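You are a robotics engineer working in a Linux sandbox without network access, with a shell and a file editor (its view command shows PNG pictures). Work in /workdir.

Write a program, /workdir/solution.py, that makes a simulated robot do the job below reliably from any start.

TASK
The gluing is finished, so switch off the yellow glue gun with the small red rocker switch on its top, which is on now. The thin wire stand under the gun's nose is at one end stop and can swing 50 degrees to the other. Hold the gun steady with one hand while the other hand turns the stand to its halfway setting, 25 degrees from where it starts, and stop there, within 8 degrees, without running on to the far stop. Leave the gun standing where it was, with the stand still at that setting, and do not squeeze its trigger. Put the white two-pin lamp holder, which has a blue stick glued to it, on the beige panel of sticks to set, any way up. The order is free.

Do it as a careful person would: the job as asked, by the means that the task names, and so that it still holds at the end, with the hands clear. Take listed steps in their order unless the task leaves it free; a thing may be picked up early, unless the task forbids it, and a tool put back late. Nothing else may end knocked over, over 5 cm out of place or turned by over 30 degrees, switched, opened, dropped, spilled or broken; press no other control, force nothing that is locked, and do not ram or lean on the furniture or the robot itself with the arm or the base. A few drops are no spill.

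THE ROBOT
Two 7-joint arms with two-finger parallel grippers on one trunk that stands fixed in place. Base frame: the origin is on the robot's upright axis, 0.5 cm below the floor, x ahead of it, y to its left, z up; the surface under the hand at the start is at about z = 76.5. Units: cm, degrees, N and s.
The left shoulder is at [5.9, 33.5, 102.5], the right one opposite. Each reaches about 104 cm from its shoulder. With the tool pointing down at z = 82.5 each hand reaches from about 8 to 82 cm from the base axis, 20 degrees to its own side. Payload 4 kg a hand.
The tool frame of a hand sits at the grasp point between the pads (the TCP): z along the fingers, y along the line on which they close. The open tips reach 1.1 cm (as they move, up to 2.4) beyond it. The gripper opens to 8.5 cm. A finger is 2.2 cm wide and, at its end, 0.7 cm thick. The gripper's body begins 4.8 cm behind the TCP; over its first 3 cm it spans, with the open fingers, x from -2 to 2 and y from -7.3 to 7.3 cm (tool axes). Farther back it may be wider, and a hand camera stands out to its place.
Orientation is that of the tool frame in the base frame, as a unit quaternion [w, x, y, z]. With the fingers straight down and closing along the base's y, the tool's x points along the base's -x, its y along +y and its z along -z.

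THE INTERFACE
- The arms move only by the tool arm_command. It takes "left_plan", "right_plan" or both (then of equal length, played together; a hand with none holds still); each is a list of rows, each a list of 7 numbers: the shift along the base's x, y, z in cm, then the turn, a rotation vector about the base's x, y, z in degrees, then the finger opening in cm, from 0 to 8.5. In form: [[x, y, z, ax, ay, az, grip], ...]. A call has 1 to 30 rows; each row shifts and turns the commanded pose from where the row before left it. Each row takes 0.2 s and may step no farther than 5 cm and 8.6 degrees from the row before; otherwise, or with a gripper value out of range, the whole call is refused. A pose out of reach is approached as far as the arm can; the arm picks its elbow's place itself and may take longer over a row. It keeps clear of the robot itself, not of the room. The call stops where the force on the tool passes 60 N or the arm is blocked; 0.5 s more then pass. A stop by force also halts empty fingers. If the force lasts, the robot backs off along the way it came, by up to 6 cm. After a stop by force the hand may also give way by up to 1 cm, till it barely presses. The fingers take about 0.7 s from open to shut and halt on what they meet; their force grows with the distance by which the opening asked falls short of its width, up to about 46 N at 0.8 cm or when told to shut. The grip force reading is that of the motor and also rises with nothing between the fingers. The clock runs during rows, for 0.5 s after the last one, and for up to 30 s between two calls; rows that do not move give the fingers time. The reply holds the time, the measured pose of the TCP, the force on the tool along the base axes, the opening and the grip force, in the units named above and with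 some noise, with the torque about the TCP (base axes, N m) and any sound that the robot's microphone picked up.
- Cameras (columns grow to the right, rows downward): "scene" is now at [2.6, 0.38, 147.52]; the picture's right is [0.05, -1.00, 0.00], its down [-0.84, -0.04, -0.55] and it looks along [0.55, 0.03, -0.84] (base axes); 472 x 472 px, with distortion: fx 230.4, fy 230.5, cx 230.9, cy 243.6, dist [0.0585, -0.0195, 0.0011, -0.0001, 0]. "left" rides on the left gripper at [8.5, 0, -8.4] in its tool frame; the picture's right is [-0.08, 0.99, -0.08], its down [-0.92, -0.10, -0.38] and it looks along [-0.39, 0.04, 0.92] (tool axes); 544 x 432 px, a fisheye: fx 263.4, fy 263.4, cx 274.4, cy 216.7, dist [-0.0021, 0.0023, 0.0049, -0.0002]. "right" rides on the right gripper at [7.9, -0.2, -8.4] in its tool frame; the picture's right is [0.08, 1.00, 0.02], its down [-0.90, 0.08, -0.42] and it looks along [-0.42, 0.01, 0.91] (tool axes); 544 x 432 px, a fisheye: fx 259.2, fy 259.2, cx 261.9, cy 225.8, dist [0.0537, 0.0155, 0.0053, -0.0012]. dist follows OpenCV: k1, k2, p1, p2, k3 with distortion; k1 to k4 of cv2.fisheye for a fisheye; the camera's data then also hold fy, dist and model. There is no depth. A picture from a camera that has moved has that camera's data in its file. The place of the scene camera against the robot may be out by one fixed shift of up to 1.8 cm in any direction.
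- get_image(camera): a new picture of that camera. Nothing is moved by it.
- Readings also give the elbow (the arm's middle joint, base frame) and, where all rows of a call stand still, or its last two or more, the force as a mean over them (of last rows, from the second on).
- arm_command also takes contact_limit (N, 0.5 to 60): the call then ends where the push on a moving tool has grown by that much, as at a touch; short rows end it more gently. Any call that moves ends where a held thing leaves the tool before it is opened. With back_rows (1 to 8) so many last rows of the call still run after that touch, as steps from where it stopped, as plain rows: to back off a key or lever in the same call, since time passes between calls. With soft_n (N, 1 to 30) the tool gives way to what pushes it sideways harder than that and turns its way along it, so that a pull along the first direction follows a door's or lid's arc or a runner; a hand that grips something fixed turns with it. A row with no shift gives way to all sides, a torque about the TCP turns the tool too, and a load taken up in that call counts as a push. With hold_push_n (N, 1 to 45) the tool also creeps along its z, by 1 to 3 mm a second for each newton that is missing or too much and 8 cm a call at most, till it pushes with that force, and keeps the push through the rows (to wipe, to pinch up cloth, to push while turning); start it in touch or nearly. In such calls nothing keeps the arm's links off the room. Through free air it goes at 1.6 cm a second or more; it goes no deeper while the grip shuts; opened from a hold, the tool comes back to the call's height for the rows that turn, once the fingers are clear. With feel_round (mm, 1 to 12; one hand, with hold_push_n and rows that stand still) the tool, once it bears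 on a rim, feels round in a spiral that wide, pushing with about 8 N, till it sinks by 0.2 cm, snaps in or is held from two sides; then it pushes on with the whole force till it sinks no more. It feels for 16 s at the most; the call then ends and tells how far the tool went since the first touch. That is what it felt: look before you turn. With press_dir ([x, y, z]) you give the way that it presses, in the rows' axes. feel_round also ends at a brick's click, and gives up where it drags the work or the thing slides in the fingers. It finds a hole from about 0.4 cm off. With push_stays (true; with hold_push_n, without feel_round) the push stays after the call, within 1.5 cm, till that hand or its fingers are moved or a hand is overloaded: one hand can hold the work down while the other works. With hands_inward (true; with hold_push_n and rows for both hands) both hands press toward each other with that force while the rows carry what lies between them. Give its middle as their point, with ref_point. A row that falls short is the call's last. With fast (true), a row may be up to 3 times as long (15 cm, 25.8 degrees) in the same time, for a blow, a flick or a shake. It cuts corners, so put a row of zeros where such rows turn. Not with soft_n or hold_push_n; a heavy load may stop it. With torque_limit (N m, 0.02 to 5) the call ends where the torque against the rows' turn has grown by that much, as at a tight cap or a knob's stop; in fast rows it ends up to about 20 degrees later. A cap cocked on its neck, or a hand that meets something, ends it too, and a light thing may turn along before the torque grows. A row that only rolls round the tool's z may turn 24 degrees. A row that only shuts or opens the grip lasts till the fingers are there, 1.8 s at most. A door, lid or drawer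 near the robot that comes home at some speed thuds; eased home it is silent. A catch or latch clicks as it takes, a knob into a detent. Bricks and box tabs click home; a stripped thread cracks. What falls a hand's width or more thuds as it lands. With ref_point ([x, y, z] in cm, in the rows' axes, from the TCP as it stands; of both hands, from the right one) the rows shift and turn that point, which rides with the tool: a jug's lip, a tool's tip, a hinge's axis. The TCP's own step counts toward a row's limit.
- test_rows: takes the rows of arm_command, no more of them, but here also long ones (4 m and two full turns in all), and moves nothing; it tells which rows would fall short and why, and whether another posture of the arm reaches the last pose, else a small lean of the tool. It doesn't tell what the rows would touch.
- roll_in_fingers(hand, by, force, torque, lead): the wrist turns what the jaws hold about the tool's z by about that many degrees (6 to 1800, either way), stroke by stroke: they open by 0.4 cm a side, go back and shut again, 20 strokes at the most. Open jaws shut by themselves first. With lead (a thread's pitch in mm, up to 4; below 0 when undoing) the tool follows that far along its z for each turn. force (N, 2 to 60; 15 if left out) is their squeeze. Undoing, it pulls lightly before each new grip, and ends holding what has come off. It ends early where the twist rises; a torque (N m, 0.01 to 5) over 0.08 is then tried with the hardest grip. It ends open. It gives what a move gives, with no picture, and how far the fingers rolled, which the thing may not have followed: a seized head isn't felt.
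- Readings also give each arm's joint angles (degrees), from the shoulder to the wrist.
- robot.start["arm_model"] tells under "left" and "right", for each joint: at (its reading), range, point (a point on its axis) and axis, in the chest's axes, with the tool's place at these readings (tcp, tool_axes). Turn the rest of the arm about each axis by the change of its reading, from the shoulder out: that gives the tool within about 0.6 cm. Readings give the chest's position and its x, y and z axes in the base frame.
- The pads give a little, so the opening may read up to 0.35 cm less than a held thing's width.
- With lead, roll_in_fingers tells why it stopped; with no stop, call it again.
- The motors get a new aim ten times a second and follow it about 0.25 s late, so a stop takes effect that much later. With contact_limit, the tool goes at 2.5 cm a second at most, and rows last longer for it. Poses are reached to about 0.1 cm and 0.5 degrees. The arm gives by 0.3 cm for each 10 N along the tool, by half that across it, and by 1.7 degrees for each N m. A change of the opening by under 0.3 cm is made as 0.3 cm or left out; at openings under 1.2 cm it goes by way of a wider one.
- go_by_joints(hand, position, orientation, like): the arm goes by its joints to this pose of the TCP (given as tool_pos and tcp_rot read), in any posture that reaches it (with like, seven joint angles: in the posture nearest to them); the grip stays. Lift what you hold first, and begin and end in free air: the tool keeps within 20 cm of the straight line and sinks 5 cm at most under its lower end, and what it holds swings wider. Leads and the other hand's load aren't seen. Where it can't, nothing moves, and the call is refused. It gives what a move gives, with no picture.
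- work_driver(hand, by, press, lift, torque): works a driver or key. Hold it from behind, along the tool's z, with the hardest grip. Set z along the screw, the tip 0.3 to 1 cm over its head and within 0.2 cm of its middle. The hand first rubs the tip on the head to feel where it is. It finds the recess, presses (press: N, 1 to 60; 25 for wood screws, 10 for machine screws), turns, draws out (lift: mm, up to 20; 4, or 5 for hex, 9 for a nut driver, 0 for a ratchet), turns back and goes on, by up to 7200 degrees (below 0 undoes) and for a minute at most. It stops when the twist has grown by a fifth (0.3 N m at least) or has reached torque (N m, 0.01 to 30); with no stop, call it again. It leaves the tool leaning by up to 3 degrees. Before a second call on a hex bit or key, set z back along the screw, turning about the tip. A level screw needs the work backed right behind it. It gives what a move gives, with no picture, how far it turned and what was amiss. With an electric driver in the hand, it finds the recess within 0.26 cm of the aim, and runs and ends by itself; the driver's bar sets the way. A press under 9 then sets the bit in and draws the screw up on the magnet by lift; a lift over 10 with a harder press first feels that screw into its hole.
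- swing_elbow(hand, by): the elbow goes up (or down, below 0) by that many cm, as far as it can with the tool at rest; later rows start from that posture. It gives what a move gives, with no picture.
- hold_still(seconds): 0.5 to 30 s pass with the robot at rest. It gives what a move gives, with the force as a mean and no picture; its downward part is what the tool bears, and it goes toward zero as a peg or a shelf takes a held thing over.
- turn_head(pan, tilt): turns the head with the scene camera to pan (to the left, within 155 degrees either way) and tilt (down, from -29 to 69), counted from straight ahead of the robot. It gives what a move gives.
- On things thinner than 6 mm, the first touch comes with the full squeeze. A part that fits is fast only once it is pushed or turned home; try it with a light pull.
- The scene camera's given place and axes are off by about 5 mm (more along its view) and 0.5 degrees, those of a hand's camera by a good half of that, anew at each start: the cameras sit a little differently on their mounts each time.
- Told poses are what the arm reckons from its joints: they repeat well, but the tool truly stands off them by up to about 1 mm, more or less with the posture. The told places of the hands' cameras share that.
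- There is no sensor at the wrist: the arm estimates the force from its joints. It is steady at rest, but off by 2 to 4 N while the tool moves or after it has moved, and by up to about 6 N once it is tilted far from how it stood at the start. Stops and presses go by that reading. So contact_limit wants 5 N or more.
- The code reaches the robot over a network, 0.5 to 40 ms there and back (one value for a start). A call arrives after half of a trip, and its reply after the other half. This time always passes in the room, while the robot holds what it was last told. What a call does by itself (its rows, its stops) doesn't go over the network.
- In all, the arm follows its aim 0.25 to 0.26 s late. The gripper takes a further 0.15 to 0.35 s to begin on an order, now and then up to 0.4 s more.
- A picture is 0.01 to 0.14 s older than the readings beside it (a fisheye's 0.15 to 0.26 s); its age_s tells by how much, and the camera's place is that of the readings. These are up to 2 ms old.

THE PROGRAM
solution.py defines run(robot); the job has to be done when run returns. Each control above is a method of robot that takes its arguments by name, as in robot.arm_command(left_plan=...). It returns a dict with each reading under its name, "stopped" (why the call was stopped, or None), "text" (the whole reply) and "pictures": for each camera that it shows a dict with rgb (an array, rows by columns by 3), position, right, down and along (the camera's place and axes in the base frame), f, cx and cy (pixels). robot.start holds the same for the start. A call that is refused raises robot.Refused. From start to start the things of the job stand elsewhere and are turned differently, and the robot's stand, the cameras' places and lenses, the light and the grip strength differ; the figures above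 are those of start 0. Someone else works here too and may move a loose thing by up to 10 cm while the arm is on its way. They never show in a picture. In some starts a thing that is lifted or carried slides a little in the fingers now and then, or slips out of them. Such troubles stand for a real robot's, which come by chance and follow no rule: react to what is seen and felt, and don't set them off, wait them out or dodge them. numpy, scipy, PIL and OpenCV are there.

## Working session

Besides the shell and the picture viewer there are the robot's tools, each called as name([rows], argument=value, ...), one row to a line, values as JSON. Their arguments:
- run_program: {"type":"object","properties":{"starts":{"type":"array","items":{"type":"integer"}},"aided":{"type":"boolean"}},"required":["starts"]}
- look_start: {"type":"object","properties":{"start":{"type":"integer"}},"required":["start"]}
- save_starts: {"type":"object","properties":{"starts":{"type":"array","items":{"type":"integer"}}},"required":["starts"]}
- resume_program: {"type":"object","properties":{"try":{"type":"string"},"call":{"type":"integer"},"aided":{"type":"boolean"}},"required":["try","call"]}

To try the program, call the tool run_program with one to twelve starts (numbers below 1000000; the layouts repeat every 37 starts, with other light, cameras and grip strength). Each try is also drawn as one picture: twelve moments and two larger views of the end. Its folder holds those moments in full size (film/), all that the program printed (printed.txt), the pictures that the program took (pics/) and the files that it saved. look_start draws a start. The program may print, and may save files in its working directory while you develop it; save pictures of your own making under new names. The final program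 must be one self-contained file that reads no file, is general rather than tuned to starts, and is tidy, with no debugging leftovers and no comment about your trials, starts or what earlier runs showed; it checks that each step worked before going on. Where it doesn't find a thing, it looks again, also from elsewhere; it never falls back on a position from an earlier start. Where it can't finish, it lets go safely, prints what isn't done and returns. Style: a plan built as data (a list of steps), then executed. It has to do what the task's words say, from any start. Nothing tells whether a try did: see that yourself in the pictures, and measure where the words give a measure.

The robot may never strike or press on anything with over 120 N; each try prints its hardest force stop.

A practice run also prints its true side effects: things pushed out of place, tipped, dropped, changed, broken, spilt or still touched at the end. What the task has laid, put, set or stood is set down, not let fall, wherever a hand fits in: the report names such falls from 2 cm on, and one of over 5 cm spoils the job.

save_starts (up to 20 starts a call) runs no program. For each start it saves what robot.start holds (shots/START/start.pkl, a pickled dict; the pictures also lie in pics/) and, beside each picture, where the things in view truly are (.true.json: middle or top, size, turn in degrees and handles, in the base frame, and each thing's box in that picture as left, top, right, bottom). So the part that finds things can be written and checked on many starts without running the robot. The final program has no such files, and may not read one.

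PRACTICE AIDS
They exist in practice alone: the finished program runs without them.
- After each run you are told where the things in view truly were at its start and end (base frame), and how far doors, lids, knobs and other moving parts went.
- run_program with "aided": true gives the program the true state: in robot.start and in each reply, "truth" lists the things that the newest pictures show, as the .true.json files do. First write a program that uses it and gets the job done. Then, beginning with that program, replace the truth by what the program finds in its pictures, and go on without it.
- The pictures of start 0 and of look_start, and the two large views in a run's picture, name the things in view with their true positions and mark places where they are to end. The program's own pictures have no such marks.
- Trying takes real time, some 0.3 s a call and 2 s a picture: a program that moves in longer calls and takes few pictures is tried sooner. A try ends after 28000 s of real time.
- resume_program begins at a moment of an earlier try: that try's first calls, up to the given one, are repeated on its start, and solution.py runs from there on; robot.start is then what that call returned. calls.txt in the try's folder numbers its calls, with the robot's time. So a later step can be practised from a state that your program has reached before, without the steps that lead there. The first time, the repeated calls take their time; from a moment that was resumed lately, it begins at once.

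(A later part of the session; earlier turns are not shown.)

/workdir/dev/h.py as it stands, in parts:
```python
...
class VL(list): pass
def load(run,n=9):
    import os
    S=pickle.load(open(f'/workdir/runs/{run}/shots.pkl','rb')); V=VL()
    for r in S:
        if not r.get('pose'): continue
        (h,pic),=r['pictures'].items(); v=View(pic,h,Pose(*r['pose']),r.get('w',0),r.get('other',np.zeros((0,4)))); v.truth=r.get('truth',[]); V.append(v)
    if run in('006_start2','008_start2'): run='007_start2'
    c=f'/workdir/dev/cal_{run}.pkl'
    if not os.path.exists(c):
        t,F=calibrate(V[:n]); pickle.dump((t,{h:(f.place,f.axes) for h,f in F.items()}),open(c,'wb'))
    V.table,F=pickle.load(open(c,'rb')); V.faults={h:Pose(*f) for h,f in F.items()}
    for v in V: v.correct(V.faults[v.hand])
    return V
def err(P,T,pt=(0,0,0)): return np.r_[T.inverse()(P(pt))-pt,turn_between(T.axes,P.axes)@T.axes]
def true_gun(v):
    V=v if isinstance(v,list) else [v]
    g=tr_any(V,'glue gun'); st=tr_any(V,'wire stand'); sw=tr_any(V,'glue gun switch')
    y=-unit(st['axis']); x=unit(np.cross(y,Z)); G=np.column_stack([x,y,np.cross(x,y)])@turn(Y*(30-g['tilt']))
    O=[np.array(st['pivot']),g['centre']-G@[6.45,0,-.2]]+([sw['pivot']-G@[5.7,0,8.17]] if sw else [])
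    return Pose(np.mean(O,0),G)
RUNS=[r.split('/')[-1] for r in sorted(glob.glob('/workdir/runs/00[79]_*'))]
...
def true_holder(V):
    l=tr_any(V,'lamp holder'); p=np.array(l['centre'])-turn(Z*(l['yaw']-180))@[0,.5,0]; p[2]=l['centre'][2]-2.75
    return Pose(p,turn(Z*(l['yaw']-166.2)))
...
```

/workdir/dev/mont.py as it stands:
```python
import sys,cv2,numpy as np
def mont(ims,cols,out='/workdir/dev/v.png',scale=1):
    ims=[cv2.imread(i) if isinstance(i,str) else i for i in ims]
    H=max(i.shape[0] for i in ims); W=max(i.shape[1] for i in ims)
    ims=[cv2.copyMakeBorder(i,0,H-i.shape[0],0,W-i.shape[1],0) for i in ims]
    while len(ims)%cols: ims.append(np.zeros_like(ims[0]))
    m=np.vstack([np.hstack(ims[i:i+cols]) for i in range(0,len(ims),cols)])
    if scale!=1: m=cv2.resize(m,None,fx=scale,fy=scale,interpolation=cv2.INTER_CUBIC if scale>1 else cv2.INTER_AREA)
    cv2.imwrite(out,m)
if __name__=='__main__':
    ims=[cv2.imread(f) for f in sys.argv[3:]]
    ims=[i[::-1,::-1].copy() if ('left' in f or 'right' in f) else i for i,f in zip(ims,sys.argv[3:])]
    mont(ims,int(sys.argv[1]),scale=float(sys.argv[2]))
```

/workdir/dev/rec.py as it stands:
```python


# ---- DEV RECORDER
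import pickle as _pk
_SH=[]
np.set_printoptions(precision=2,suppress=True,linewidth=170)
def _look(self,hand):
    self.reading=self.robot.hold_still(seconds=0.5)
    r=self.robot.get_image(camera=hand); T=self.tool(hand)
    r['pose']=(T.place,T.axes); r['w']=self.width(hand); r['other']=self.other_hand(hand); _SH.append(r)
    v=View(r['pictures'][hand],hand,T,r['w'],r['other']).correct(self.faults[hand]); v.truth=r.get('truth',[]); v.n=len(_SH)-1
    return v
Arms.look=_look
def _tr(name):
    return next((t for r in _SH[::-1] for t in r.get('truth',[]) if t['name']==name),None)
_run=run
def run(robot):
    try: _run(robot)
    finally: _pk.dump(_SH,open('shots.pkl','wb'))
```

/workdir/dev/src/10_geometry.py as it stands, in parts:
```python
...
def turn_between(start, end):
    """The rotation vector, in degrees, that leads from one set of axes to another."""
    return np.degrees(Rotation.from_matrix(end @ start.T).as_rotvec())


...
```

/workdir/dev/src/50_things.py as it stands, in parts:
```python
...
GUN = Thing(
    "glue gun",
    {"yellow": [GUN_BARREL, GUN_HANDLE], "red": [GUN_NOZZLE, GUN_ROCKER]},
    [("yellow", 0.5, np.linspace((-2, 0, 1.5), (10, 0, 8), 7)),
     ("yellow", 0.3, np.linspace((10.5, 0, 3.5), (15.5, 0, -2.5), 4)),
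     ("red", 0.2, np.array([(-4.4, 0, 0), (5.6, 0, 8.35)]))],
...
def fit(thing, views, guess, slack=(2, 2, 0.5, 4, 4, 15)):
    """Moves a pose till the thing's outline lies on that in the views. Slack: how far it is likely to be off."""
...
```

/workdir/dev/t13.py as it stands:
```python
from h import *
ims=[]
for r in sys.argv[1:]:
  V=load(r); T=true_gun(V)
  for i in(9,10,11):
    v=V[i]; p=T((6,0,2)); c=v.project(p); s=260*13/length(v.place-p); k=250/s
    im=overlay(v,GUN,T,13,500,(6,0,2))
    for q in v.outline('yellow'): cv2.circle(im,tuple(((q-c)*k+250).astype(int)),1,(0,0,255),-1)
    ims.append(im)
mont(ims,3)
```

run_program(starts=[2,3,7,13,16,21,26,35], aided=true)

```text
start 2: the program ran to its end; ended at 71 s after 53 calls; force stops 0; side effects: none; picture: runs/010_start2/film.png
truly, at the start (base frame, cm): glue gun middle [86.0, -8.1, 80.4], turned 87.0 degrees; wire stand middle [86.4, -1.5, 77.8], turned to 0.0 degrees (shut 0.0, open 50.0); lamp holder middle [78.2, 15.4, 79.3], turned 164.0 degrees; stick panel middle [48.2, -12.9, 76.8], turned 157.0 degrees; bead jar lid middle [61.6, 12.1, 85.5], turned -109.0 degrees; stick lamp shade middle [44.0, 27.7, 81.0], turned -26.0 degrees; bead jar middle [61.6, 12.1, 81.2], turned -109.0 degrees; popsicle stick middle [54.0, 1.4, 76.7], turned -146.0 degrees; popsicle stick middle [62.6, -13.0, 76.7], turned 62.0 degrees; popsicle stick middle [65.2, -3.5, 76.7], turned 146.0 degrees; hot glue stick middle [63.8, -28.1, 77.5], turned -86.0 degrees; hot glue stick middle [65.5, -28.1, 77.5], turned -84.0 degrees; refill tray middle [66.4, -28.0, 77.4], turned -85.0 degrees; hot glue stick middle [67.3, -28.1, 77.5], turned -86.0 degrees; popsicle stick middle [69.1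, -18.0, 76.7], turned -14.0 degrees; hot glue stick middle [68.9, -27.6, 77.5], turned -84.0 degrees
truly, at the end (base frame, cm): glue gun middle [86.0, -8.1, 80.4], turned 87.0 degrees; wire stand middle [86.4, -1.5, 77.8], turned to 0.0 degrees (shut 0.0, open 50.0); lamp holder middle [78.2, 15.4, 79.3], turned 164.0 degrees; stick panel middle [48.2, -12.9, 76.8], turned 157.0 degrees; square-ended popsicle stick middle [78.8, 17.0, 79.4], turned -2.0 degrees; hot glue stick middle [85.9, -11.7, 88.9], turned 87.0 degrees; popsicle stick middle [76.6, 11.0, 76.7], turned 175.0 degrees; bead jar lid middle [61.6, 12.1, 85.5], turned -109.0 degrees; glue gun trigger middle [85.9, -8.7, 81.9], turned to -0.0 degrees (shut 0.0, open 20.0); bead jar middle [61.6, 12.1, 81.2], turned -109.0 degrees; hot glue stick middle [68.9, -27.6, 77.5], turned -84.0 degrees; popsicle stick middle [69.1, -18.0, 76.7], turned -14.0 degrees; first table socket switch middle [97.6, -18.1, 80.3], turned to -10.0 degrees (shut -10.0, open 10.0); second table socket switch middle [98.3, -25.6, 80.3], turned to -10.0 degrees (shut -10.0, open 10.0); hot glue stick middle [67.3, -28.1, 77.5], turned -86.0 degrees; square stick frame middle [89.3, 25.9, 76.8], turned -52.0 degrees
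truly, parts that move: wire stand turns from 0 (shut) to 50 (open) degrees: 0 at the start, 0 to 0 on the way, 0 at the end; beige peg jaw turns from 0 (shut) to 19 (open) degrees: -0 at the start, -0 to -0 on the way, -0 at the end; brown peg jaw turns from 0 (shut) to 19 (open) degrees: -0 at the start, -0 to -0 on the way, -0 at the end; glue gun switch turns from -10 (shut) to 10 (open) degrees: 10 at the start, 10 to 10 on the way, 10 at the end; glue gun trigger turns from 0 (shut) to 20 (open) degrees: -0 at the start, -0 to -0 on the way, -0 at the end; first table socket switch turns from -10 (shut) to 10 (open) degrees: -10 at the start, -10 to -10 on the way, -10 at the end; second table socket switch turns from -10 (shut) to 10 (open) degrees: -10 at the start, -10 to -10 on the way, -10 at the end
[-22.3, -10.9, -25.4, 109.0, -31.2, 64.3, -79.9][-4.4, 42.2, -20.9, 42.1, -6.6, 83.3, -97.4][-49.2, 27.0, -30.1, 71.7, -22.0, 82.8, -60.9][-25.0, 60.8, 27.0][-10.7, 59.5, -12.2][40.0, 72.0, -72.2][48.6, 71.9, -52.4][42.1, 73.3, -30.6]

start 3: the program ran to its end; ended at 74 s after 53 calls; force stops 0; side effects: none; picture: runs/010_start3/film.png
truly, at the start (base frame, cm): glue gun middle [81.9, -5.5, 80.2], turned 87.0 degrees; lamp holder middle [74.4, 16.1, 79.1], turned 161.0 degrees; stick panel middle [41.7, -15.3, 76.6], turned -142.0 degrees; lid middle [55.8, 14.4, 97.4], turned 48.0 degrees; water bottle middle [55.8, 14.4, 87.0], turned 48.0 degrees; bead jar lid middle [53.6, -33.0, 85.3], turned -168.0 degrees; stick lamp shade middle [41.4, 29.1, 80.8], turned -98.0 degrees; bead jar middle [53.6, -33.0, 81.0], turned -168.0 degrees; popsicle stick middle [60.4, 7.6, 76.5], turned -152.0 degrees; hot glue stick middle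 [60.1, -25.8, 77.3], turned -85.0 degrees; hot glue stick middle [61.8, -25.8, 77.3], turned -83.0 degrees; popsicle stick middle [56.8, -17.1, 76.5], turned 42.0 degrees; hot glue stick middle [63.5, -25.8, 77.3], turned -85.0 degrees; refill tray middle [62.7, -25.7, 77.2], turned -84.0 degrees; hot glue stick middle [65.2, -25.2, 77.3], turned -83.0 degrees; square-ended popsicle stick middle [75.1, 17.7, 79.2], turned -5.0 degrees
truly, at the end (base frame, cm): glue gun middle [81.9, -5.5, 80.2], turned 87.0 degrees; wire stand middle [82.2, 1.1, 77.6], turned to 0.0 degrees (shut 0.0, open 50.0); lamp holder middle [74.4, 16.1, 79.1], turned 161.0 degrees; stick panel middle [41.7, -15.3, 76.6], turned -142.0 degrees; square-ended popsicle stick middle [75.1, 17.7, 79.2], turned -5.0 degrees; hot glue stick middle [81.9, -9.1, 88.7], turned 87.0 degrees; popsicle stick middle [73.1, 13.7, 76.5], turned -179.0 degrees; glue gun trigger middle [81.9, -6.1, 81.7], turned to -0.0 degrees (shut 0.0, open 20.0); first table socket switch middle [93.7, -15.3, 80.1], turned to -10.0 degrees (shut -10.0, open 10.0); water bottle middle [55.8, 14.4, 87.0], turned 48.0 degrees; second table socket switch middle [94.5, -22.8, 80.1], turned to -10.0 degrees (shut -10.0, open 10.0); lid middle [55.8, 14.4, 97.4], turned 48.0 degrees; hot glue stick middle [65.2, -25.2, 77.3], turned -83.0 degrees; popsicle stick middle [60.4, 7.6, 76.5], turned -152.0 degrees; square stick frame middle [86.2, 25.7, 76.6], turned -82.0 degrees; hot glue stick middle [63.5, -25.8, 77.3], turned -85.0 degrees
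truly, parts that move: beige peg jaw turns from 0 (shut) to 19 (open) degrees: -0 at the start, -0 to -0 on the way, -0 at the end; brown peg jaw turns from 0 (shut) to 19 (open) degrees: -0 at the start, -0 to -0 on the way, -0 at the end; wire stand turns from 0 (shut) to 50 (open) degrees: 0 at the start, 0 to 0 on the way, 0 at the end; glue gun trigger turns from 0 (shut) to 20 (open) degrees: -0 at the start, -0 to -0 on the way, -0 at the end; glue gun switch turns from -10 (shut) to 10 (open) degrees: 10 at the start, 10 to 10 on the way, 10 at the end; first table socket switch turns from -10 (shut) to 10 (open) degrees: -10 at the start, -10 to -10 on the way, -10 at the end; second table socket switch turns from -10 (shut) to 10 (open) degrees: -10 at the start, -10 to -10 on the way, -10 at the end
[-19.8, -10.8, -23.5, 108.8, -30.4, 64.0, -80.4][-4.5, 41.9, -21.4, 42.7, -6.2, 82.7, -98.1][-48.2, 27.1, -28.9, 71.4, -22.4, 83.3, -60.6][-24.6, 59.8, 26.8][-10.9, 59.7, -11.8][40.2, 71.9, -72.2][48.8, 72.0, -53.2][42.3, 73.5, -30.5]

start 7: the program crashed; ended at 63 s after 45 calls; force stops 0; side effects: bottle tipped; bottle was pushed out of place; picture: runs/010_start7/film.png
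truly, at the start (base frame, cm): glue gun middle [83.4, -13.0, 80.0], turned 77.0 degrees; wire stand middle [84.9, -6.6, 77.4], turned to 0.0 degrees (shut 0.0, open 50.0); lamp holder middle [78.1, 11.3, 78.9], turned 170.0 degrees; stick panel middle [45.4, -11.2, 76.4], turned 107.0 degrees; lid middle [68.2, -0.8, 97.2], turned -72.0 degrees; stick lamp shade middle [54.0, 28.1, 80.6], turned -138.0 degrees; water bottle middle [68.2, -0.9, 86.8], turned -72.0 degrees; popsicle stick middle [60.3, 3.5, 76.3], turned -161.0 degrees; popsicle stick middle [62.4, -1.6, 76.3], turned 152.0 degrees; popsicle stick middle [51.8, -18.8, 76.3], turned 20.0 degrees; square-ended popsicle stick middle [78.5, 12.9, 79.0], turned 4.0 degrees; hot glue stick middle [58.1, -28.8, 77.1], turned -96.0 degrees; wooden peg middle [47.5, -42.2, 76.7], turned -80.0 degrees; hot glue stick middle [59.7, -29.1, 77.1], turned -94.0 degrees; beige peg jaw middle [48.3, -41.8, 76.7], turned to -0.0 degrees (shut 0.0, open 19.0); popsicle stick middle [78.4, 7.5, 76.3], turned 170.0 degrees
truly, at the end (base frame, cm): glue gun switch middle [83.8, -12.4, 88.4], turned to 10.0 degrees (shut -10.0, open 10.0); glue gun middle [83.4, -13.0, 80.0], turned 77.0 degrees; wire stand middle [84.9, -6.6, 77.4], turned to 0.0 degrees (shut 0.0, open 50.0); lamp holder middle [97.8, 6.0, 77.7], turned 122.0 degrees; stick panel middle [45.4, -11.2, 76.4], turned 107.0 degrees; square-ended popsicle stick middle [88.8, 12.5, 76.6], turned -2.0 degrees; square stick frame middle [93.8, 17.6, 76.4], turned -78.0 degrees; popsicle stick middle [78.4, 7.5, 76.3], turned 170.0 degrees; green night bulb middle [105.0, 8.8, 78.5], turned -94.0 degrees; red night bulb middle [105.2, 14.5, 78.5], turned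 -93.0 degrees; bulb tray middle [105.3, 14.5, 77.3], turned -93.0 degrees; white night bulb middle [105.4, 19.7, 78.5], turned -93.0 degrees; drip card middle [88.0, -7.4, 76.3], its own corners [[75.3, -5.2, 76.2], [81.7, -18.6, 76.2], [100.7, -9.5, 76.2], [94.3, 3.8, 76.2]], 100% lying open; hot glue stick middle [82.7, -16.6, 88.4], turned 77.0 degrees; glue gun trigger middle [83.3, -13.6, 81.5], turned to -0.0 degrees (shut 0.0, open 20.0); square stick frame middle [93.4, 32.7, 76.4], turned -120.0 degrees
truly, parts that move: wire stand turns from 0 (shut) to 50 (open) degrees: 0 at the start, 0 to 0 on the way, 0 at the end; beige peg jaw turns from 0 (shut) to 19 (open) degrees: -0 at the start, -0 to -0 on the way, -0 at the end; brown peg jaw turns from 0 (shut) to 19 (open) degrees: -0 at the start, -0 to -0 on the way, -0 at the end; glue gun switch turns from -10 (shut) to 10 (open) degrees: 10 at the start, 10 to 10 on the way, 10 at the end; glue gun trigger turns from 0 (shut) to 20 (open) degrees: -0 at the start, -0 to -0 on the way, -0 at the end; first table socket switch turns from -10 (shut) to 10 (open) degrees: -10 at the start, -10 to -10 on the way, -10 at the end
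[-20.8, -11.0, -24.2, 108.9, -30.8, 64.2, -80.3][-4.7, 42.4, -22.0, 41.6, -5.9, 83.7, -97.6][-48.5, 26.8, -29.1, 71.9, -22.3, 82.7, -60.8][-23.7, 60.2, 25.9][-10.6, 59.2, -12.4][39.7, 71.9, -71.6][48.7, 71.8, -52.9][42.4, 72.6, -30.8]Traceback (most recent call last):
  File "<frozen runpy>", line 203, in _run_module_as_main
  File "<frozen runpy>", line 88, in _run_code
  File "solution.py", line 674, in run
    try: _run(robot)
         ~~~~^^^^^^^
  File "solution.py", line 651, in run
    A.move('left',Pose(L+p,axes_along(slanted(hd,t),x))); A.look('left')
    ~~~~~~^^^^^^^^^^^^^^^^^^^^^^^^^^^^^^^^^^^^^^^^^^^^^^
  File "solution.py", line 609, in move
    raise Trouble(f"the {hand} hand fell short")
<run_path>.Trouble: the left hand fell short

start 13: the program ran to its end; ended at 73 s after 53 calls; force stops 0; side effects: none; picture: runs/010_start13/film.png
truly, at the start (base frame, cm): glue gun middle [83.0, -9.0, 80.5], turned 79.0 degrees; wire stand middle [84.3, -2.5, 78.0], turned to 0.0 degrees (shut 0.0, open 50.0); lamp holder middle [76.6, 13.9, 79.5], turned 172.0 degrees; stick panel middle [37.8, 9.5, 76.9], turned -44.0 degrees; bead jar lid middle [59.6, 16.5, 85.6], turned 64.0 degrees; stick lamp shade middle [44.0, 29.4, 81.1], turned -120.0 degrees; bead jar middle [59.6, 16.5, 81.4], turned 64.0 degrees; popsicle stick middle [55.1, 5.0, 76.8], turned 156.0 degrees; popsicle stick middle [54.1, -6.6, 76.8], turned 11.0 degrees; popsicle stick middle [57.8, -14.5, 76.8], turned 14.0 degrees; hot glue stick middle [58.6, -26.1, 77.6], turned -93.0 degrees; hot glue stick middle [60.3, -26.3, 77.6], turned -91.0 degrees; hot glue stick middle [62.0, -26.6, 77.6], turned -93.0 degrees; refill tray middle [61.2, -26.4, 77.5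], turned -92.0 degrees; hot glue stick middle [63.7, -26.2, 77.6], turned -91.0 degrees; popsicle stick middle [64.1, -2.0, 76.8], turned -126.0 degrees
truly, at the end (base frame, cm): glue gun middle [83.0, -9.0, 80.5], turned 79.0 degrees; wire stand middle [84.3, -2.5, 78.0], turned to 0.0 degrees (shut 0.0, open 50.0); lamp holder middle [76.6, 13.9, 79.5], turned 172.0 degrees; stick panel middle [37.8, 9.5, 76.9], turned -44.0 degrees; square-ended popsicle stick middle [77.0, 15.5, 79.5], turned 6.0 degrees; hot glue stick middle [82.5, -12.6, 89.0], turned 79.0 degrees; popsicle stick middle [73.7, 11.0, 76.8], turned 176.0 degrees; glue gun trigger middle [82.9, -9.6, 82.0], turned to -0.0 degrees (shut 0.0, open 20.0); bead jar lid middle [59.6, 16.5, 85.6], turned 64.0 degrees; first table socket switch middle [93.3, -20.4, 80.4], turned to -10.0 degrees (shut -10.0, open 10.0); second table socket switch middle [93.0, -27.9, 80.4], turned to -10.0 degrees (shut -10.0, open 10.0); bead jar middle [59.6, 16.5, 81.4], turned 64.0 degrees; third table socket switch middle [92.8, -35.4, 80.4], turned to -10.0 degrees (shut -10.0, open 10.0); hot glue stick middle [63.7, -26.2, 77.6], turned -91.0 degrees; square stick frame middle [90.8, 22.3, 76.9], turned -99.0 degrees; hot glue stick middle [62.0, -26.6, 77.6], turned -93.0 degrees
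truly, parts that move: wire stand turns from 0 (shut) to 50 (open) degrees: 0 at the start, 0 to 0 on the way, 0 at the end; beige peg jaw turns from 0 (shut) to 19 (open) degrees: -0 at the start, -0 to -0 on the way, -0 at the end; brown peg jaw turns from 0 (shut) to 19 (open) degrees: -0 at the start, -0 to -0 on the way, -0 at the end; glue gun trigger turns from 0 (shut) to 20 (open) degrees: -0 at the start, -0 to -0 on the way, -0 at the end; glue gun switch turns from -10 (shut) to 10 (open) degrees: 10 at the start, 10 to 10 on the way, 10 at the end; first table socket switch turns from -10 (shut) to 10 (open) degrees: -10 at the start, -10 to -10 on the way, -10 at the end; second table socket switch turns from -10 (shut) to 10 (open) degrees: -10 at the start, -10 to -10 on the way, -10 at the end; third table socket switch turns from -10 (shut) to 10 (open) degrees: -10 at the start, -10 to -10 on the way, -10 at the end
[-19.8, -10.8, -23.5, 108.9, -30.3, 64.1, -80.8][-4.7, 42.1, -21.6, 42.4, -6.1, 83.1, -97.6][-47.9, 27.2, -28.5, 71.1, -22.5, 83.6, -60.6][-24.5, 60.2, 26.6][-15.8, 60.5, -5.9][-22.6, 65.6, -21.3][-41.8, 70.7, -6.9][-45.4, 76.2, 16.0]

start 16: the program ran to its end; ended at 72 s after 53 calls; force stops 0; side effects: none; picture: runs/010_start16/film.png
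truly, at the start (base frame, cm): glue gun switch middle [79.0, -9.5, 87.4], turned to 10.0 degrees (shut -10.0, open 10.0); glue gun middle [78.7, -10.2, 78.9], turned 82.0 degrees; wire stand middle [79.6, -3.6, 76.3], turned to 0.0 degrees (shut 0.0, open 50.0); lamp holder middle [70.0, 12.7, 77.9], turned 168.0 degrees; stick panel middle [26.7, -10.5, 75.3], turned -70.0 degrees; hot glue stick middle [55.0, -28.3, 76.0], turned -90.0 degrees; hot glue stick middle [56.7, -28.4, 76.0], turned -88.0 degrees; hot glue stick middle [58.4, -28.6, 76.0], turned -90.0 degrees; refill tray middle [57.6, -28.4, 75.9], turned -89.0 degrees; popsicle stick middle [58.7, -17.8, 75.2], turned 3.0 degrees; hot glue stick middle [60.1, -28.2, 76.0], turned -88.0 degrees; bead jar lid middle [61.0, -1.3, 84.0], turned -83.0 degrees; stick lamp shade middle [46.7, 24.9, 79.5], turned -148.0 degrees; popsicle stick middle [52.9, -9.2, 75.2], turned 36.0 degrees; hot glue stick middle [78.3, -13.8, 87.4], turned 82.0 degrees; bead jar middle [61.0, -1.3, 79.8], turned -83.0 degrees
truly, at the end (base frame, cm): glue gun middle [78.7, -10.2, 78.9], turned 82.0 degrees; wire stand middle [79.6, -3.6, 76.3], turned to 0.0 degrees (shut 0.0, open 50.0); lamp holder middle [70.0, 12.7, 77.9], turned 168.0 degrees; stick panel middle [26.7, -10.5, 75.3], turned -70.0 degrees; square-ended popsicle stick middle [70.4, 14.3, 77.9], turned 2.0 degrees; hot glue stick middle [78.3, -13.8, 87.4], turned 82.0 degrees; popsicle stick middle [71.9, 9.0, 75.2], turned -180.0 degrees; glue gun trigger middle [78.6, -10.8, 80.4], turned to -0.0 degrees (shut 0.0, open 20.0); bead jar lid middle [61.0, -1.3, 84.0], turned -83.0 degrees; first table socket switch middle [89.4, -21.1, 78.8],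 turned to -10.0 degrees (shut -10.0, open 10.0); second table socket switch middle [89.5, -28.6, 78.8], turned to -10.0 degrees (shut -10.0, open 10.0); bead jar middle [61.0, -1.3, 79.8], turned -83.0 degrees; popsicle stick middle [56.2, 7.4, 75.2], turned -158.0 degrees; third table socket switch middle [89.6, -36.1, 78.8], turned to -10.0 degrees (shut -10.0, open 10.0); square stick frame middle [84.6, 16.8, 75.3], turned -68.0 degrees; hot glue stick middle [60.1, -28.2, 76.0], turned -88.0 degrees
truly, parts that move: glue gun switch turns from -10 (shut) to 10 (open) degrees: 10 at the start, 10 to 10 on the way, 10 at the end; wire stand turns from 0 (shut) to 50 (open) degrees: 0 at the start, 0 to 0 on the way, 0 at the end; beige peg jaw turns from 0 (shut) to 19 (open) degrees: -0 at the start, -0 to -0 on the way, -0 at the end; brown peg jaw turns from 0 (shut) to 19 (open) degrees: -0 at the start, -0 to -0 on the way, -0 at the end; glue gun trigger turns from 0 (shut) to 20 (open) degrees: -0 at the start, -0 to -0 on the way, -0 at the end; first table socket switch turns from -10 (shut) to 10 (open) degrees: -10 at the start, -10 to -10 on the way, -10 at the end; second table socket switch turns from -10 (shut) to 10 (open) degrees: -10 at the start, -10 to -10 on the way, -10 at the end; third table socket switch turns from -10 (shut) to 10 (open) degrees: -10 at the start, -10 to -10 on the way, -10 at the end
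[-19.5, -10.7, -23.4, 109.0, -30.4, 63.9, -80.7][-4.6, 42.1, -21.3, 42.2, -6.5, 83.1, -97.9][-47.8, 27.0, -28.1, 71.4, -22.9, 83.3, -60.3][-24.1, 60.1, 26.4][-17.4, 60.9, -4.5][-25.2, 66.6, -19.2][-44.4, 71.8, -5.8][-48.7, 77.7, 17.2]

start 21: the program ran to its end; ended at 75 s after 53 calls; force stops 0; side effects: none; picture: runs/010_start21/film.png
truly, at the start (base frame, cm): glue gun middle [84.0, -10.2, 80.0], turned 84.0 degrees; wire stand middle [84.7, -3.6, 77.4], turned to 0.0 degrees (shut 0.0, open 50.0); lamp holder middle [76.4, 13.0, 78.9], turned 167.0 degrees; stick panel middle [37.2, 1.0, 76.4], turned -109.0 degrees; bead jar lid middle [60.3, 15.6, 85.1], turned -79.0 degrees; stick lamp shade middle [44.4, 20.9, 80.6], turned -31.0 degrees; bead jar middle [60.3, 15.6, 80.8], turned -79.0 degrees; lid middle [67.9, -8.1, 97.2], turned -64.0 degrees; popsicle stick middle [56.6, 1.2, 76.3], turned -164.0 degrees; water bottle middle [67.7, -7.8, 86.9], turned -64.0 degrees; stick offcut middle [64.6, 34.8, 76.3], turned -9.0 degrees; square-ended popsicle stick middle [76.9, 14.5, 79.0], turned 1.0 degrees; popsicle stick middle [74.9, 8.8, 76.3], turned 180.0 degrees; popsicle stick middle [69.6, -1.8, 76.3], turned -136.0 degrees; popsicle stick middle [58.8, 44.0, 76.3], turned 0.0 degrees; popsicle stick middle [59.6, -12.1, 76.3], turned 46.0 degrees
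truly, at the end (base frame, cm): glue gun middle [84.0, -10.2, 80.0], turned 84.0 degrees; wire stand middle [84.7, -3.6, 77.4], turned to 0.0 degrees (shut 0.0, open 50.0); lamp holder middle [76.4, 13.0, 78.9], turned 167.0 degrees; stick panel middle [37.2, 1.0, 76.4], turned -109.0 degrees; square-ended popsicle stick middle [76.9, 14.5, 79.0], turned 1.0 degrees; hot glue stick middle [83.8, -13.9, 88.4], turned 84.0 degrees; popsicle stick middle [74.9, 8.8, 76.3], turned 180.0 degrees; bead jar lid middle [60.3, 15.6, 85.1], turned -79.0 degrees; bead jar middle [60.3, 15.6, 80.8], turned -79.0 degrees; first table socket switch middle [95.3, -20.7, 79.9], turned to -10.0 degrees (shut -10.0, open 10.0); second table socket switch middle [95.7, -28.2, 79.9], turned to -10.0 degrees (shut -10.0, open 10.0); hot glue stick middle [66.3, -29.1, 77.1], turned -86.0 degrees; popsicle stick middle [66.4, -18.8, 76.3], turned -6.0 degrees; popsicle stick middle [69.5, -1.8, 76.3], turned -136.0 degrees; hot glue stick middle [64.6, -29.6, 77.1], turned -88.0 degrees; square stick frame middle [89.9, 20.7, 76.4], turned -85.0 degrees
truly, parts that move: wire stand turns from 0 (shut) to 50 (open) degrees: 0 at the start, 0 to 0 on the way, 0 at the end; beige peg jaw turns from 0 (shut) to 19 (open) degrees: -0 at the start, -0 to -0 on the way, -0 at the end; brown peg jaw turns from 0 (shut) to 19 (open) degrees: -0 at the start, -0 to -0 on the way, -0 at the end; glue gun trigger turns from 0 (shut) to 20 (open) degrees: -0 at the start, -0 to -0 on the way, -0 at the end; glue gun switch turns from -10 (shut) to 10 (open) degrees: 10 at the start, 10 to 10 on the way, 10 at the end; first table socket switch turns from -10 (shut) to 10 (open) degrees: -10 at the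 start, -10 to -10 on the way, -10 at the end; second table socket switch turns from -10 (shut) to 10 (open) degrees: -10 at the start, -10 to -10 on the way, -10 at the end
[-20.3, -11.0, -23.9, 109.1, -30.6, 64.1, -80.5][-4.7, 42.4, -22.1, 41.8, -5.8, 83.4, -97.9][-48.9, 26.8, -29.5, 72.0, -22.2, 82.7, -60.6][-24.5, 60.4, 26.2][-10.7, 59.6, -12.3][40.2, 71.9, -72.0][48.2, 72.1, -52.2][41.6, 72.7, -30.6]

start 26: the program ran to its end; ended at 75 s after 53 calls; force stops 0; side effects: none; picture: runs/010_start26/film.png
truly, at the start (base frame, cm): glue gun middle [80.6, -14.7, 79.7], turned 74.0 degrees; lamp holder middle [76.5, 9.7, 78.7], turned 161.0 degrees; stick panel middle [33.2, -6.5, 76.1], turned 138.0 degrees; lid middle [58.8, 18.8, 96.9], turned -72.0 degrees; water bottle middle [58.8, 18.8, 86.6], turned -72.0 degrees; stick lamp shade middle [49.7, 29.8, 80.3], turned -40.0 degrees; hot glue stick middle [54.9, -29.7, 76.9], turned -98.0 degrees; hot glue stick middle [56.6, -30.1, 76.9], turned -96.0 degrees; hot glue stick middle [58.2, -30.5, 76.9], turned -98.0 degrees; refill tray middle [57.5, -30.2, 76.7], turned -97.0 degrees; wooden peg middle [43.6, -43.5, 76.4], turned -115.0 degrees; beige peg jaw middle [44.5, -43.6, 76.4], turned to -0.0 degrees (shut 0.0, open 19.0); hot glue stick middle [60.0, -30.3, 76.9], turned -96.0 degrees; popsicle stick middle [53.8, -20.1, 76.0], turned 20.0 degrees; wooden peg middle [49.0, -49.6, 76.4], turned -121.0 degrees; popsicle stick middle [62.5, -21.6, 76.0], turned -11.0 degrees
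truly, at the end (base frame, cm): glue gun middle [80.6, -14.7, 79.7], turned 74.0 degrees; wire stand middle [82.5, -8.4, 77.2], turned to 0.0 degrees (shut 0.0, open 50.0); lamp holder middle [76.5, 9.7, 78.7], turned 161.0 degrees; stick panel middle [33.2, -6.5, 76.1], turned 138.0 degrees; square-ended popsicle stick middle [77.1, 11.2, 78.7], turned -5.0 degrees; hot glue stick middle [79.6, -18.2, 88.2], turned 74.0 degrees; popsicle stick middle [74.1, 5.9, 76.0], turned 167.0 degrees; glue gun trigger middle [80.5, -15.3, 81.2], turned to -0.0 degrees (shut 0.0, open 20.0); first table socket switch middle [90.0, -27.0, 79.7], turned to -10.0 degrees (shut -10.0, open 10.0); second table socket switch middle [89.1, -34.4, 79.7], turned to -10.0 degrees (shut -10.0, open 10.0); water bottle middle [58.8, 18.8, 86.6], turned -72.0 degrees; lid middle [58.8, 18.8, 96.9], turned -72.0 degrees; third table socket switch middle [88.2, -41.9, 79.7], turned to -10.0 degrees (shut -10.0, open 10.0); square stick frame middle [90.3, 13.3, 76.1], turned -81.0 degrees; hot glue stick middle [60.0, -30.3, 76.9], turned -96.0 degrees; popsicle stick middle [62.5, -21.6, 76.0], turned -11.0 degrees
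truly, parts that move: beige peg jaw turns from 0 (shut) to 19 (open) degrees: -0 at the start, -0 to -0 on the way, -0 at the end; brown peg jaw turns from 0 (shut) to 19 (open) degrees: -0 at the start, -0 to -0 on the way, -0 at the end; glue gun switch turns from -10 (shut) to 10 (open) degrees: 10 at the start, 10 to 10 on the way, 10 at the end; wire stand turns from 0 (shut) to 50 (open) degrees: 0 at the start, 0 to 0 on the way, 0 at the end; glue gun trigger turns from 0 (shut) to 20 (open) degrees: -0 at the start, -0 to -0 on the way, -0 at the end; first table socket switch turns from -10 (shut) to 10 (open) degrees: -10 at the start, -10 to -10 on the way, -10 at the end; second table socket switch turns from -10 (shut) to 10 (open) degrees: -10 at the start, -10 to -10 on the way, -10 at the end; third table socket switch turns from -10 (shut) to 10 (open) degrees: -10 at the start, -10 to -10 on the way, -10 at the end
[-20.5, -11.3, -23.7, 109.5, -31.1, 63.6, -80.1][-4.9, 42.2, -22.0, 42.2, -6.1, 83.1, -97.6][-49.1, 27.5, -30.7, 71.2, -21.4, 83.1, -61.4][-25.0, 59.9, 27.3][-11.3, 59.8, -12.1][40.0, 72.0, -71.5][49.0, 72.2, -53.1][42.2, 73.2, -30.7]

start 35: the program ran to its end; ended at 73 s after 53 calls; force stops 0; side effects: none; picture: runs/010_start35/film.png
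truly, at the start (base frame, cm): glue gun switch middle [83.9, -10.4, 89.3], turned to 10.0 degrees (shut -10.0, open 10.0); glue gun middle [83.7, -11.1, 80.8], turned 85.0 degrees; wire stand middle [84.3, -4.6, 78.2], turned to 0.0 degrees (shut 0.0, open 50.0); lamp holder middle [73.2, 12.3, 79.7], turned 162.0 degrees; stick panel middle [37.2, -21.1, 77.2], turned -64.0 degrees; lid middle [35.9, -43.4, 98.0], turned -100.0 degrees; stick lamp shade middle [41.4, 17.2, 81.4], turned -84.0 degrees; bead jar lid middle [57.7, 24.4, 85.9], turned -109.0 degrees; popsicle stick middle [57.2, -18.1, 77.1], turned 13.0 degrees; water bottle middle [35.9, -43.4, 87.6], turned -100.0 degrees; hot glue stick middle [61.1, -30.6, 77.9], turned -87.0 degrees; hot glue stick middle [62.8, -30.7, 77.9], turned -85.0 degrees; bead jar middle [57.7, 24.4, 81.6], turned -109.0 degrees; hot glue stick middle [64.5, -30.8, 77.9], turned -87.0 degrees; refill tray middle [63.7, -30.6, 77.8], turned -86.0 degrees; popsicle stick middle [64.7, -20.3, 77.1], turned -17.0 degrees
truly, at the end (base frame, cm): glue gun middle [83.7, -11.1, 80.8], turned 85.0 degrees; wire stand middle [84.3, -4.6, 78.2], turned to 0.0 degrees (shut 0.0, open 50.0); lamp holder middle [73.2, 12.3, 79.7], turned 162.0 degrees; stick panel middle [37.2, -21.1, 77.2], turned -64.0 degrees; square-ended popsicle stick middle [73.8, 13.8, 79.8], turned -4.0 degrees; hot glue stick middle [83.5, -14.8, 89.3], turned 85.0 degrees; popsicle stick middle [75.6, 8.3, 77.1], turned 178.0 degrees; glue gun trigger middle [83.7, -11.7, 82.3], turned to -0.0 degrees (shut 0.0, open 20.0); first table socket switch middle [95.1, -21.4, 80.7], turned to -10.0 degrees (shut -10.0, open 10.0); second table socket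 switch middle [95.6, -28.9, 80.7], turned to -10.0 degrees (shut -10.0, open 10.0); bead jar lid middle [57.7, 24.4, 85.9], turned -109.0 degrees; hot glue stick middle [66.2, -30.3, 77.9], turned -85.0 degrees; hot glue stick middle [64.5, -30.8, 77.9], turned -87.0 degrees; bead jar middle [57.7, 24.4, 81.6], turned -109.0 degrees; popsicle stick middle [64.7, -20.3, 77.1], turned -17.0 degrees; third table socket switch middle [96.1, -36.4, 80.7], turned to -10.0 degrees (shut -10.0, open 10.0)
truly, parts that move: glue gun switch turns from -10 (shut) to 10 (open) degrees: 10 at the start, 10 to 10 on the way, 10 at the end; wire stand turns from 0 (shut) to 50 (open) degrees: 0 at the start, 0 to 0 on the way, 0 at the end; beige peg jaw turns from 0 (shut) to 19 (open) degrees: -0 at the start, -0 to -0 on the way, -0 at the end; brown peg jaw turns from 0 (shut) to 19 (open) degrees: -0 at the start, -0 to -0 on the way, -0 at the end; glue gun trigger turns from 0 (shut) to 20 (open) degrees: -0 at the start, -0 to -0 on the way, -0 at the end; first table socket switch turns from -10 (shut) to 10 (open) degrees: -10 at the start, -10 to -10 on the way, -10 at the end; second table socket switch turns from -10 (shut) to 10 (open) degrees: -10 at the start, -10 to -10 on the way, -10 at the end; third table socket switch turns from -10 (shut) to 10 (open) degrees: -10 at the start, -10 to -10 on the way, -10 at the end
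[-22.0, -10.8, -25.4, 108.7, -30.7, 64.5, -80.5][-4.9, 42.1, -22.4, 42.6, -5.4, 82.7, -97.9][-48.6, 27.1, -29.5, 71.4, -22.2, 83.1, -61.2][-25.2, 60.4, 27.1][-10.3, 59.7, -12.8][39.5, 71.2, -71.3][47.5, 71.7, -52.2][41.6, 72.8, -30.4]
```

```bash
cd /workdir/dev
sed -i "s|^RUNS=.*|OLD=[r.split('/')[-1] for r in sorted(glob.glob('/workdir/runs/00[79]_*'))]; RUNS=['010_start%d'%s for s in(2,3,13,16,21,26,35)]|; s|def load(run,n=9):|def load(run):\n    n=9 if run<'010' else 8|" h.py
cat > t12.py <<'E'
from h import *
for r in RUNS[int(sys.argv[1])::2]:
    t0=time.time(); V=load(r); T=true_gun(V)
    print(r,round(V.table-true_holder(V).place[2],2),*[turn_between(np.eye(3),f.axes) for f in V.faults.values()],round(time.time()-t0,1))
    print('    far',err(fit(GUN,V[:8],T),T),'close',err(fit(GUN,V[8:11],T),T),'+stand',err(fit(GUN,V[8:12],T),T)[:3])
E
export OMP_NUM_THREADS=1 OPENBLAS_NUM_THREADS=1; python3 t12.py 0 > a.txt & python3 t12.py 1 > b.txt; wait; cat a.txt b.txt
sed -i 's/for i in(9,10,11)/for i in(8,9,10,11,15,6)/' t13.py; python3 t13.py 010_start21
```

```text
010_start2 0.01 [-0.35 -0.08 -0.03] [-0.38 -0.17 -0.09] 3.7
    far [-0.05  0.06 -0.13  0.07 -0.02  0.35] close [-0.05  0.    0.1  -0.1   0.2  -0.13] +stand [-0.06 -0.01  0.12]
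010_start13 -0.01 [ 0.01 -0.25  0.1 ] [-0.32  0.05 -0.1 ] 2.8
    far [-0.06 -0.1  -0.26 -0.26  0.33  0.24] close [-0.13 -0.02 -0.2  -0.52  0.6   0.24] +stand [-0.09 -0.05 -0.09]
010_start21 0.06 [-0.42  0.05  0.3 ] [-0.06 -0.17  0.05] 3.1
    far [-0.04 -0.05 -0.1   0.13  0.55  0.42] close [-0.   -0.1  -0.04 -0.16  0.23  0.02] +stand [ 0.02 -0.08 -0.05]
010_start35 0.1 [-0.03 -0.   -0.04] [-0.12  0.08 -0.22] 2.7
    far [-0.01 -0.09 -0.06  0.2  -0.15  0.34] close [ 0.02 -0.1  -0.01 -0.17  0.07  0.03] +stand [ 0.05 -0.13  0.02]
010_start3 0.07 [-0.17 -0.01 -0.12] [-0.01 -0.05 -0.19] 2.8
    far [-0.06 -0.02 -0.19 -0.47  0.1  -0.2 ] close [-0.09  0.   -0.11 -0.36  0.44  0.12] +stand [-0.06 -0.03 -0.04]
010_start16 0.01 [-0.18  0.01 -0.01] [-0.09 -0.07 -0.16] 3.8
    far [-0.06 -0.07 -0.22 -0.13  0.4   0.22] close [-0.06 -0.07 -0.17 -0.36  0.44  0.45] +stand [-0.05 -0.07 -0.08]
010_start26 0.01 [-0.04 -0.09 -0.32] [ 0.22 -0.09 -0.45] 3.4
    far [-0.07 -0.07 -0.16 -0.24  0.3   0.34] close [-0.04 -0.01 -0.08 -0.25  0.06  0.1 ] +stand [-0.03 -0.01 -0.05]
```

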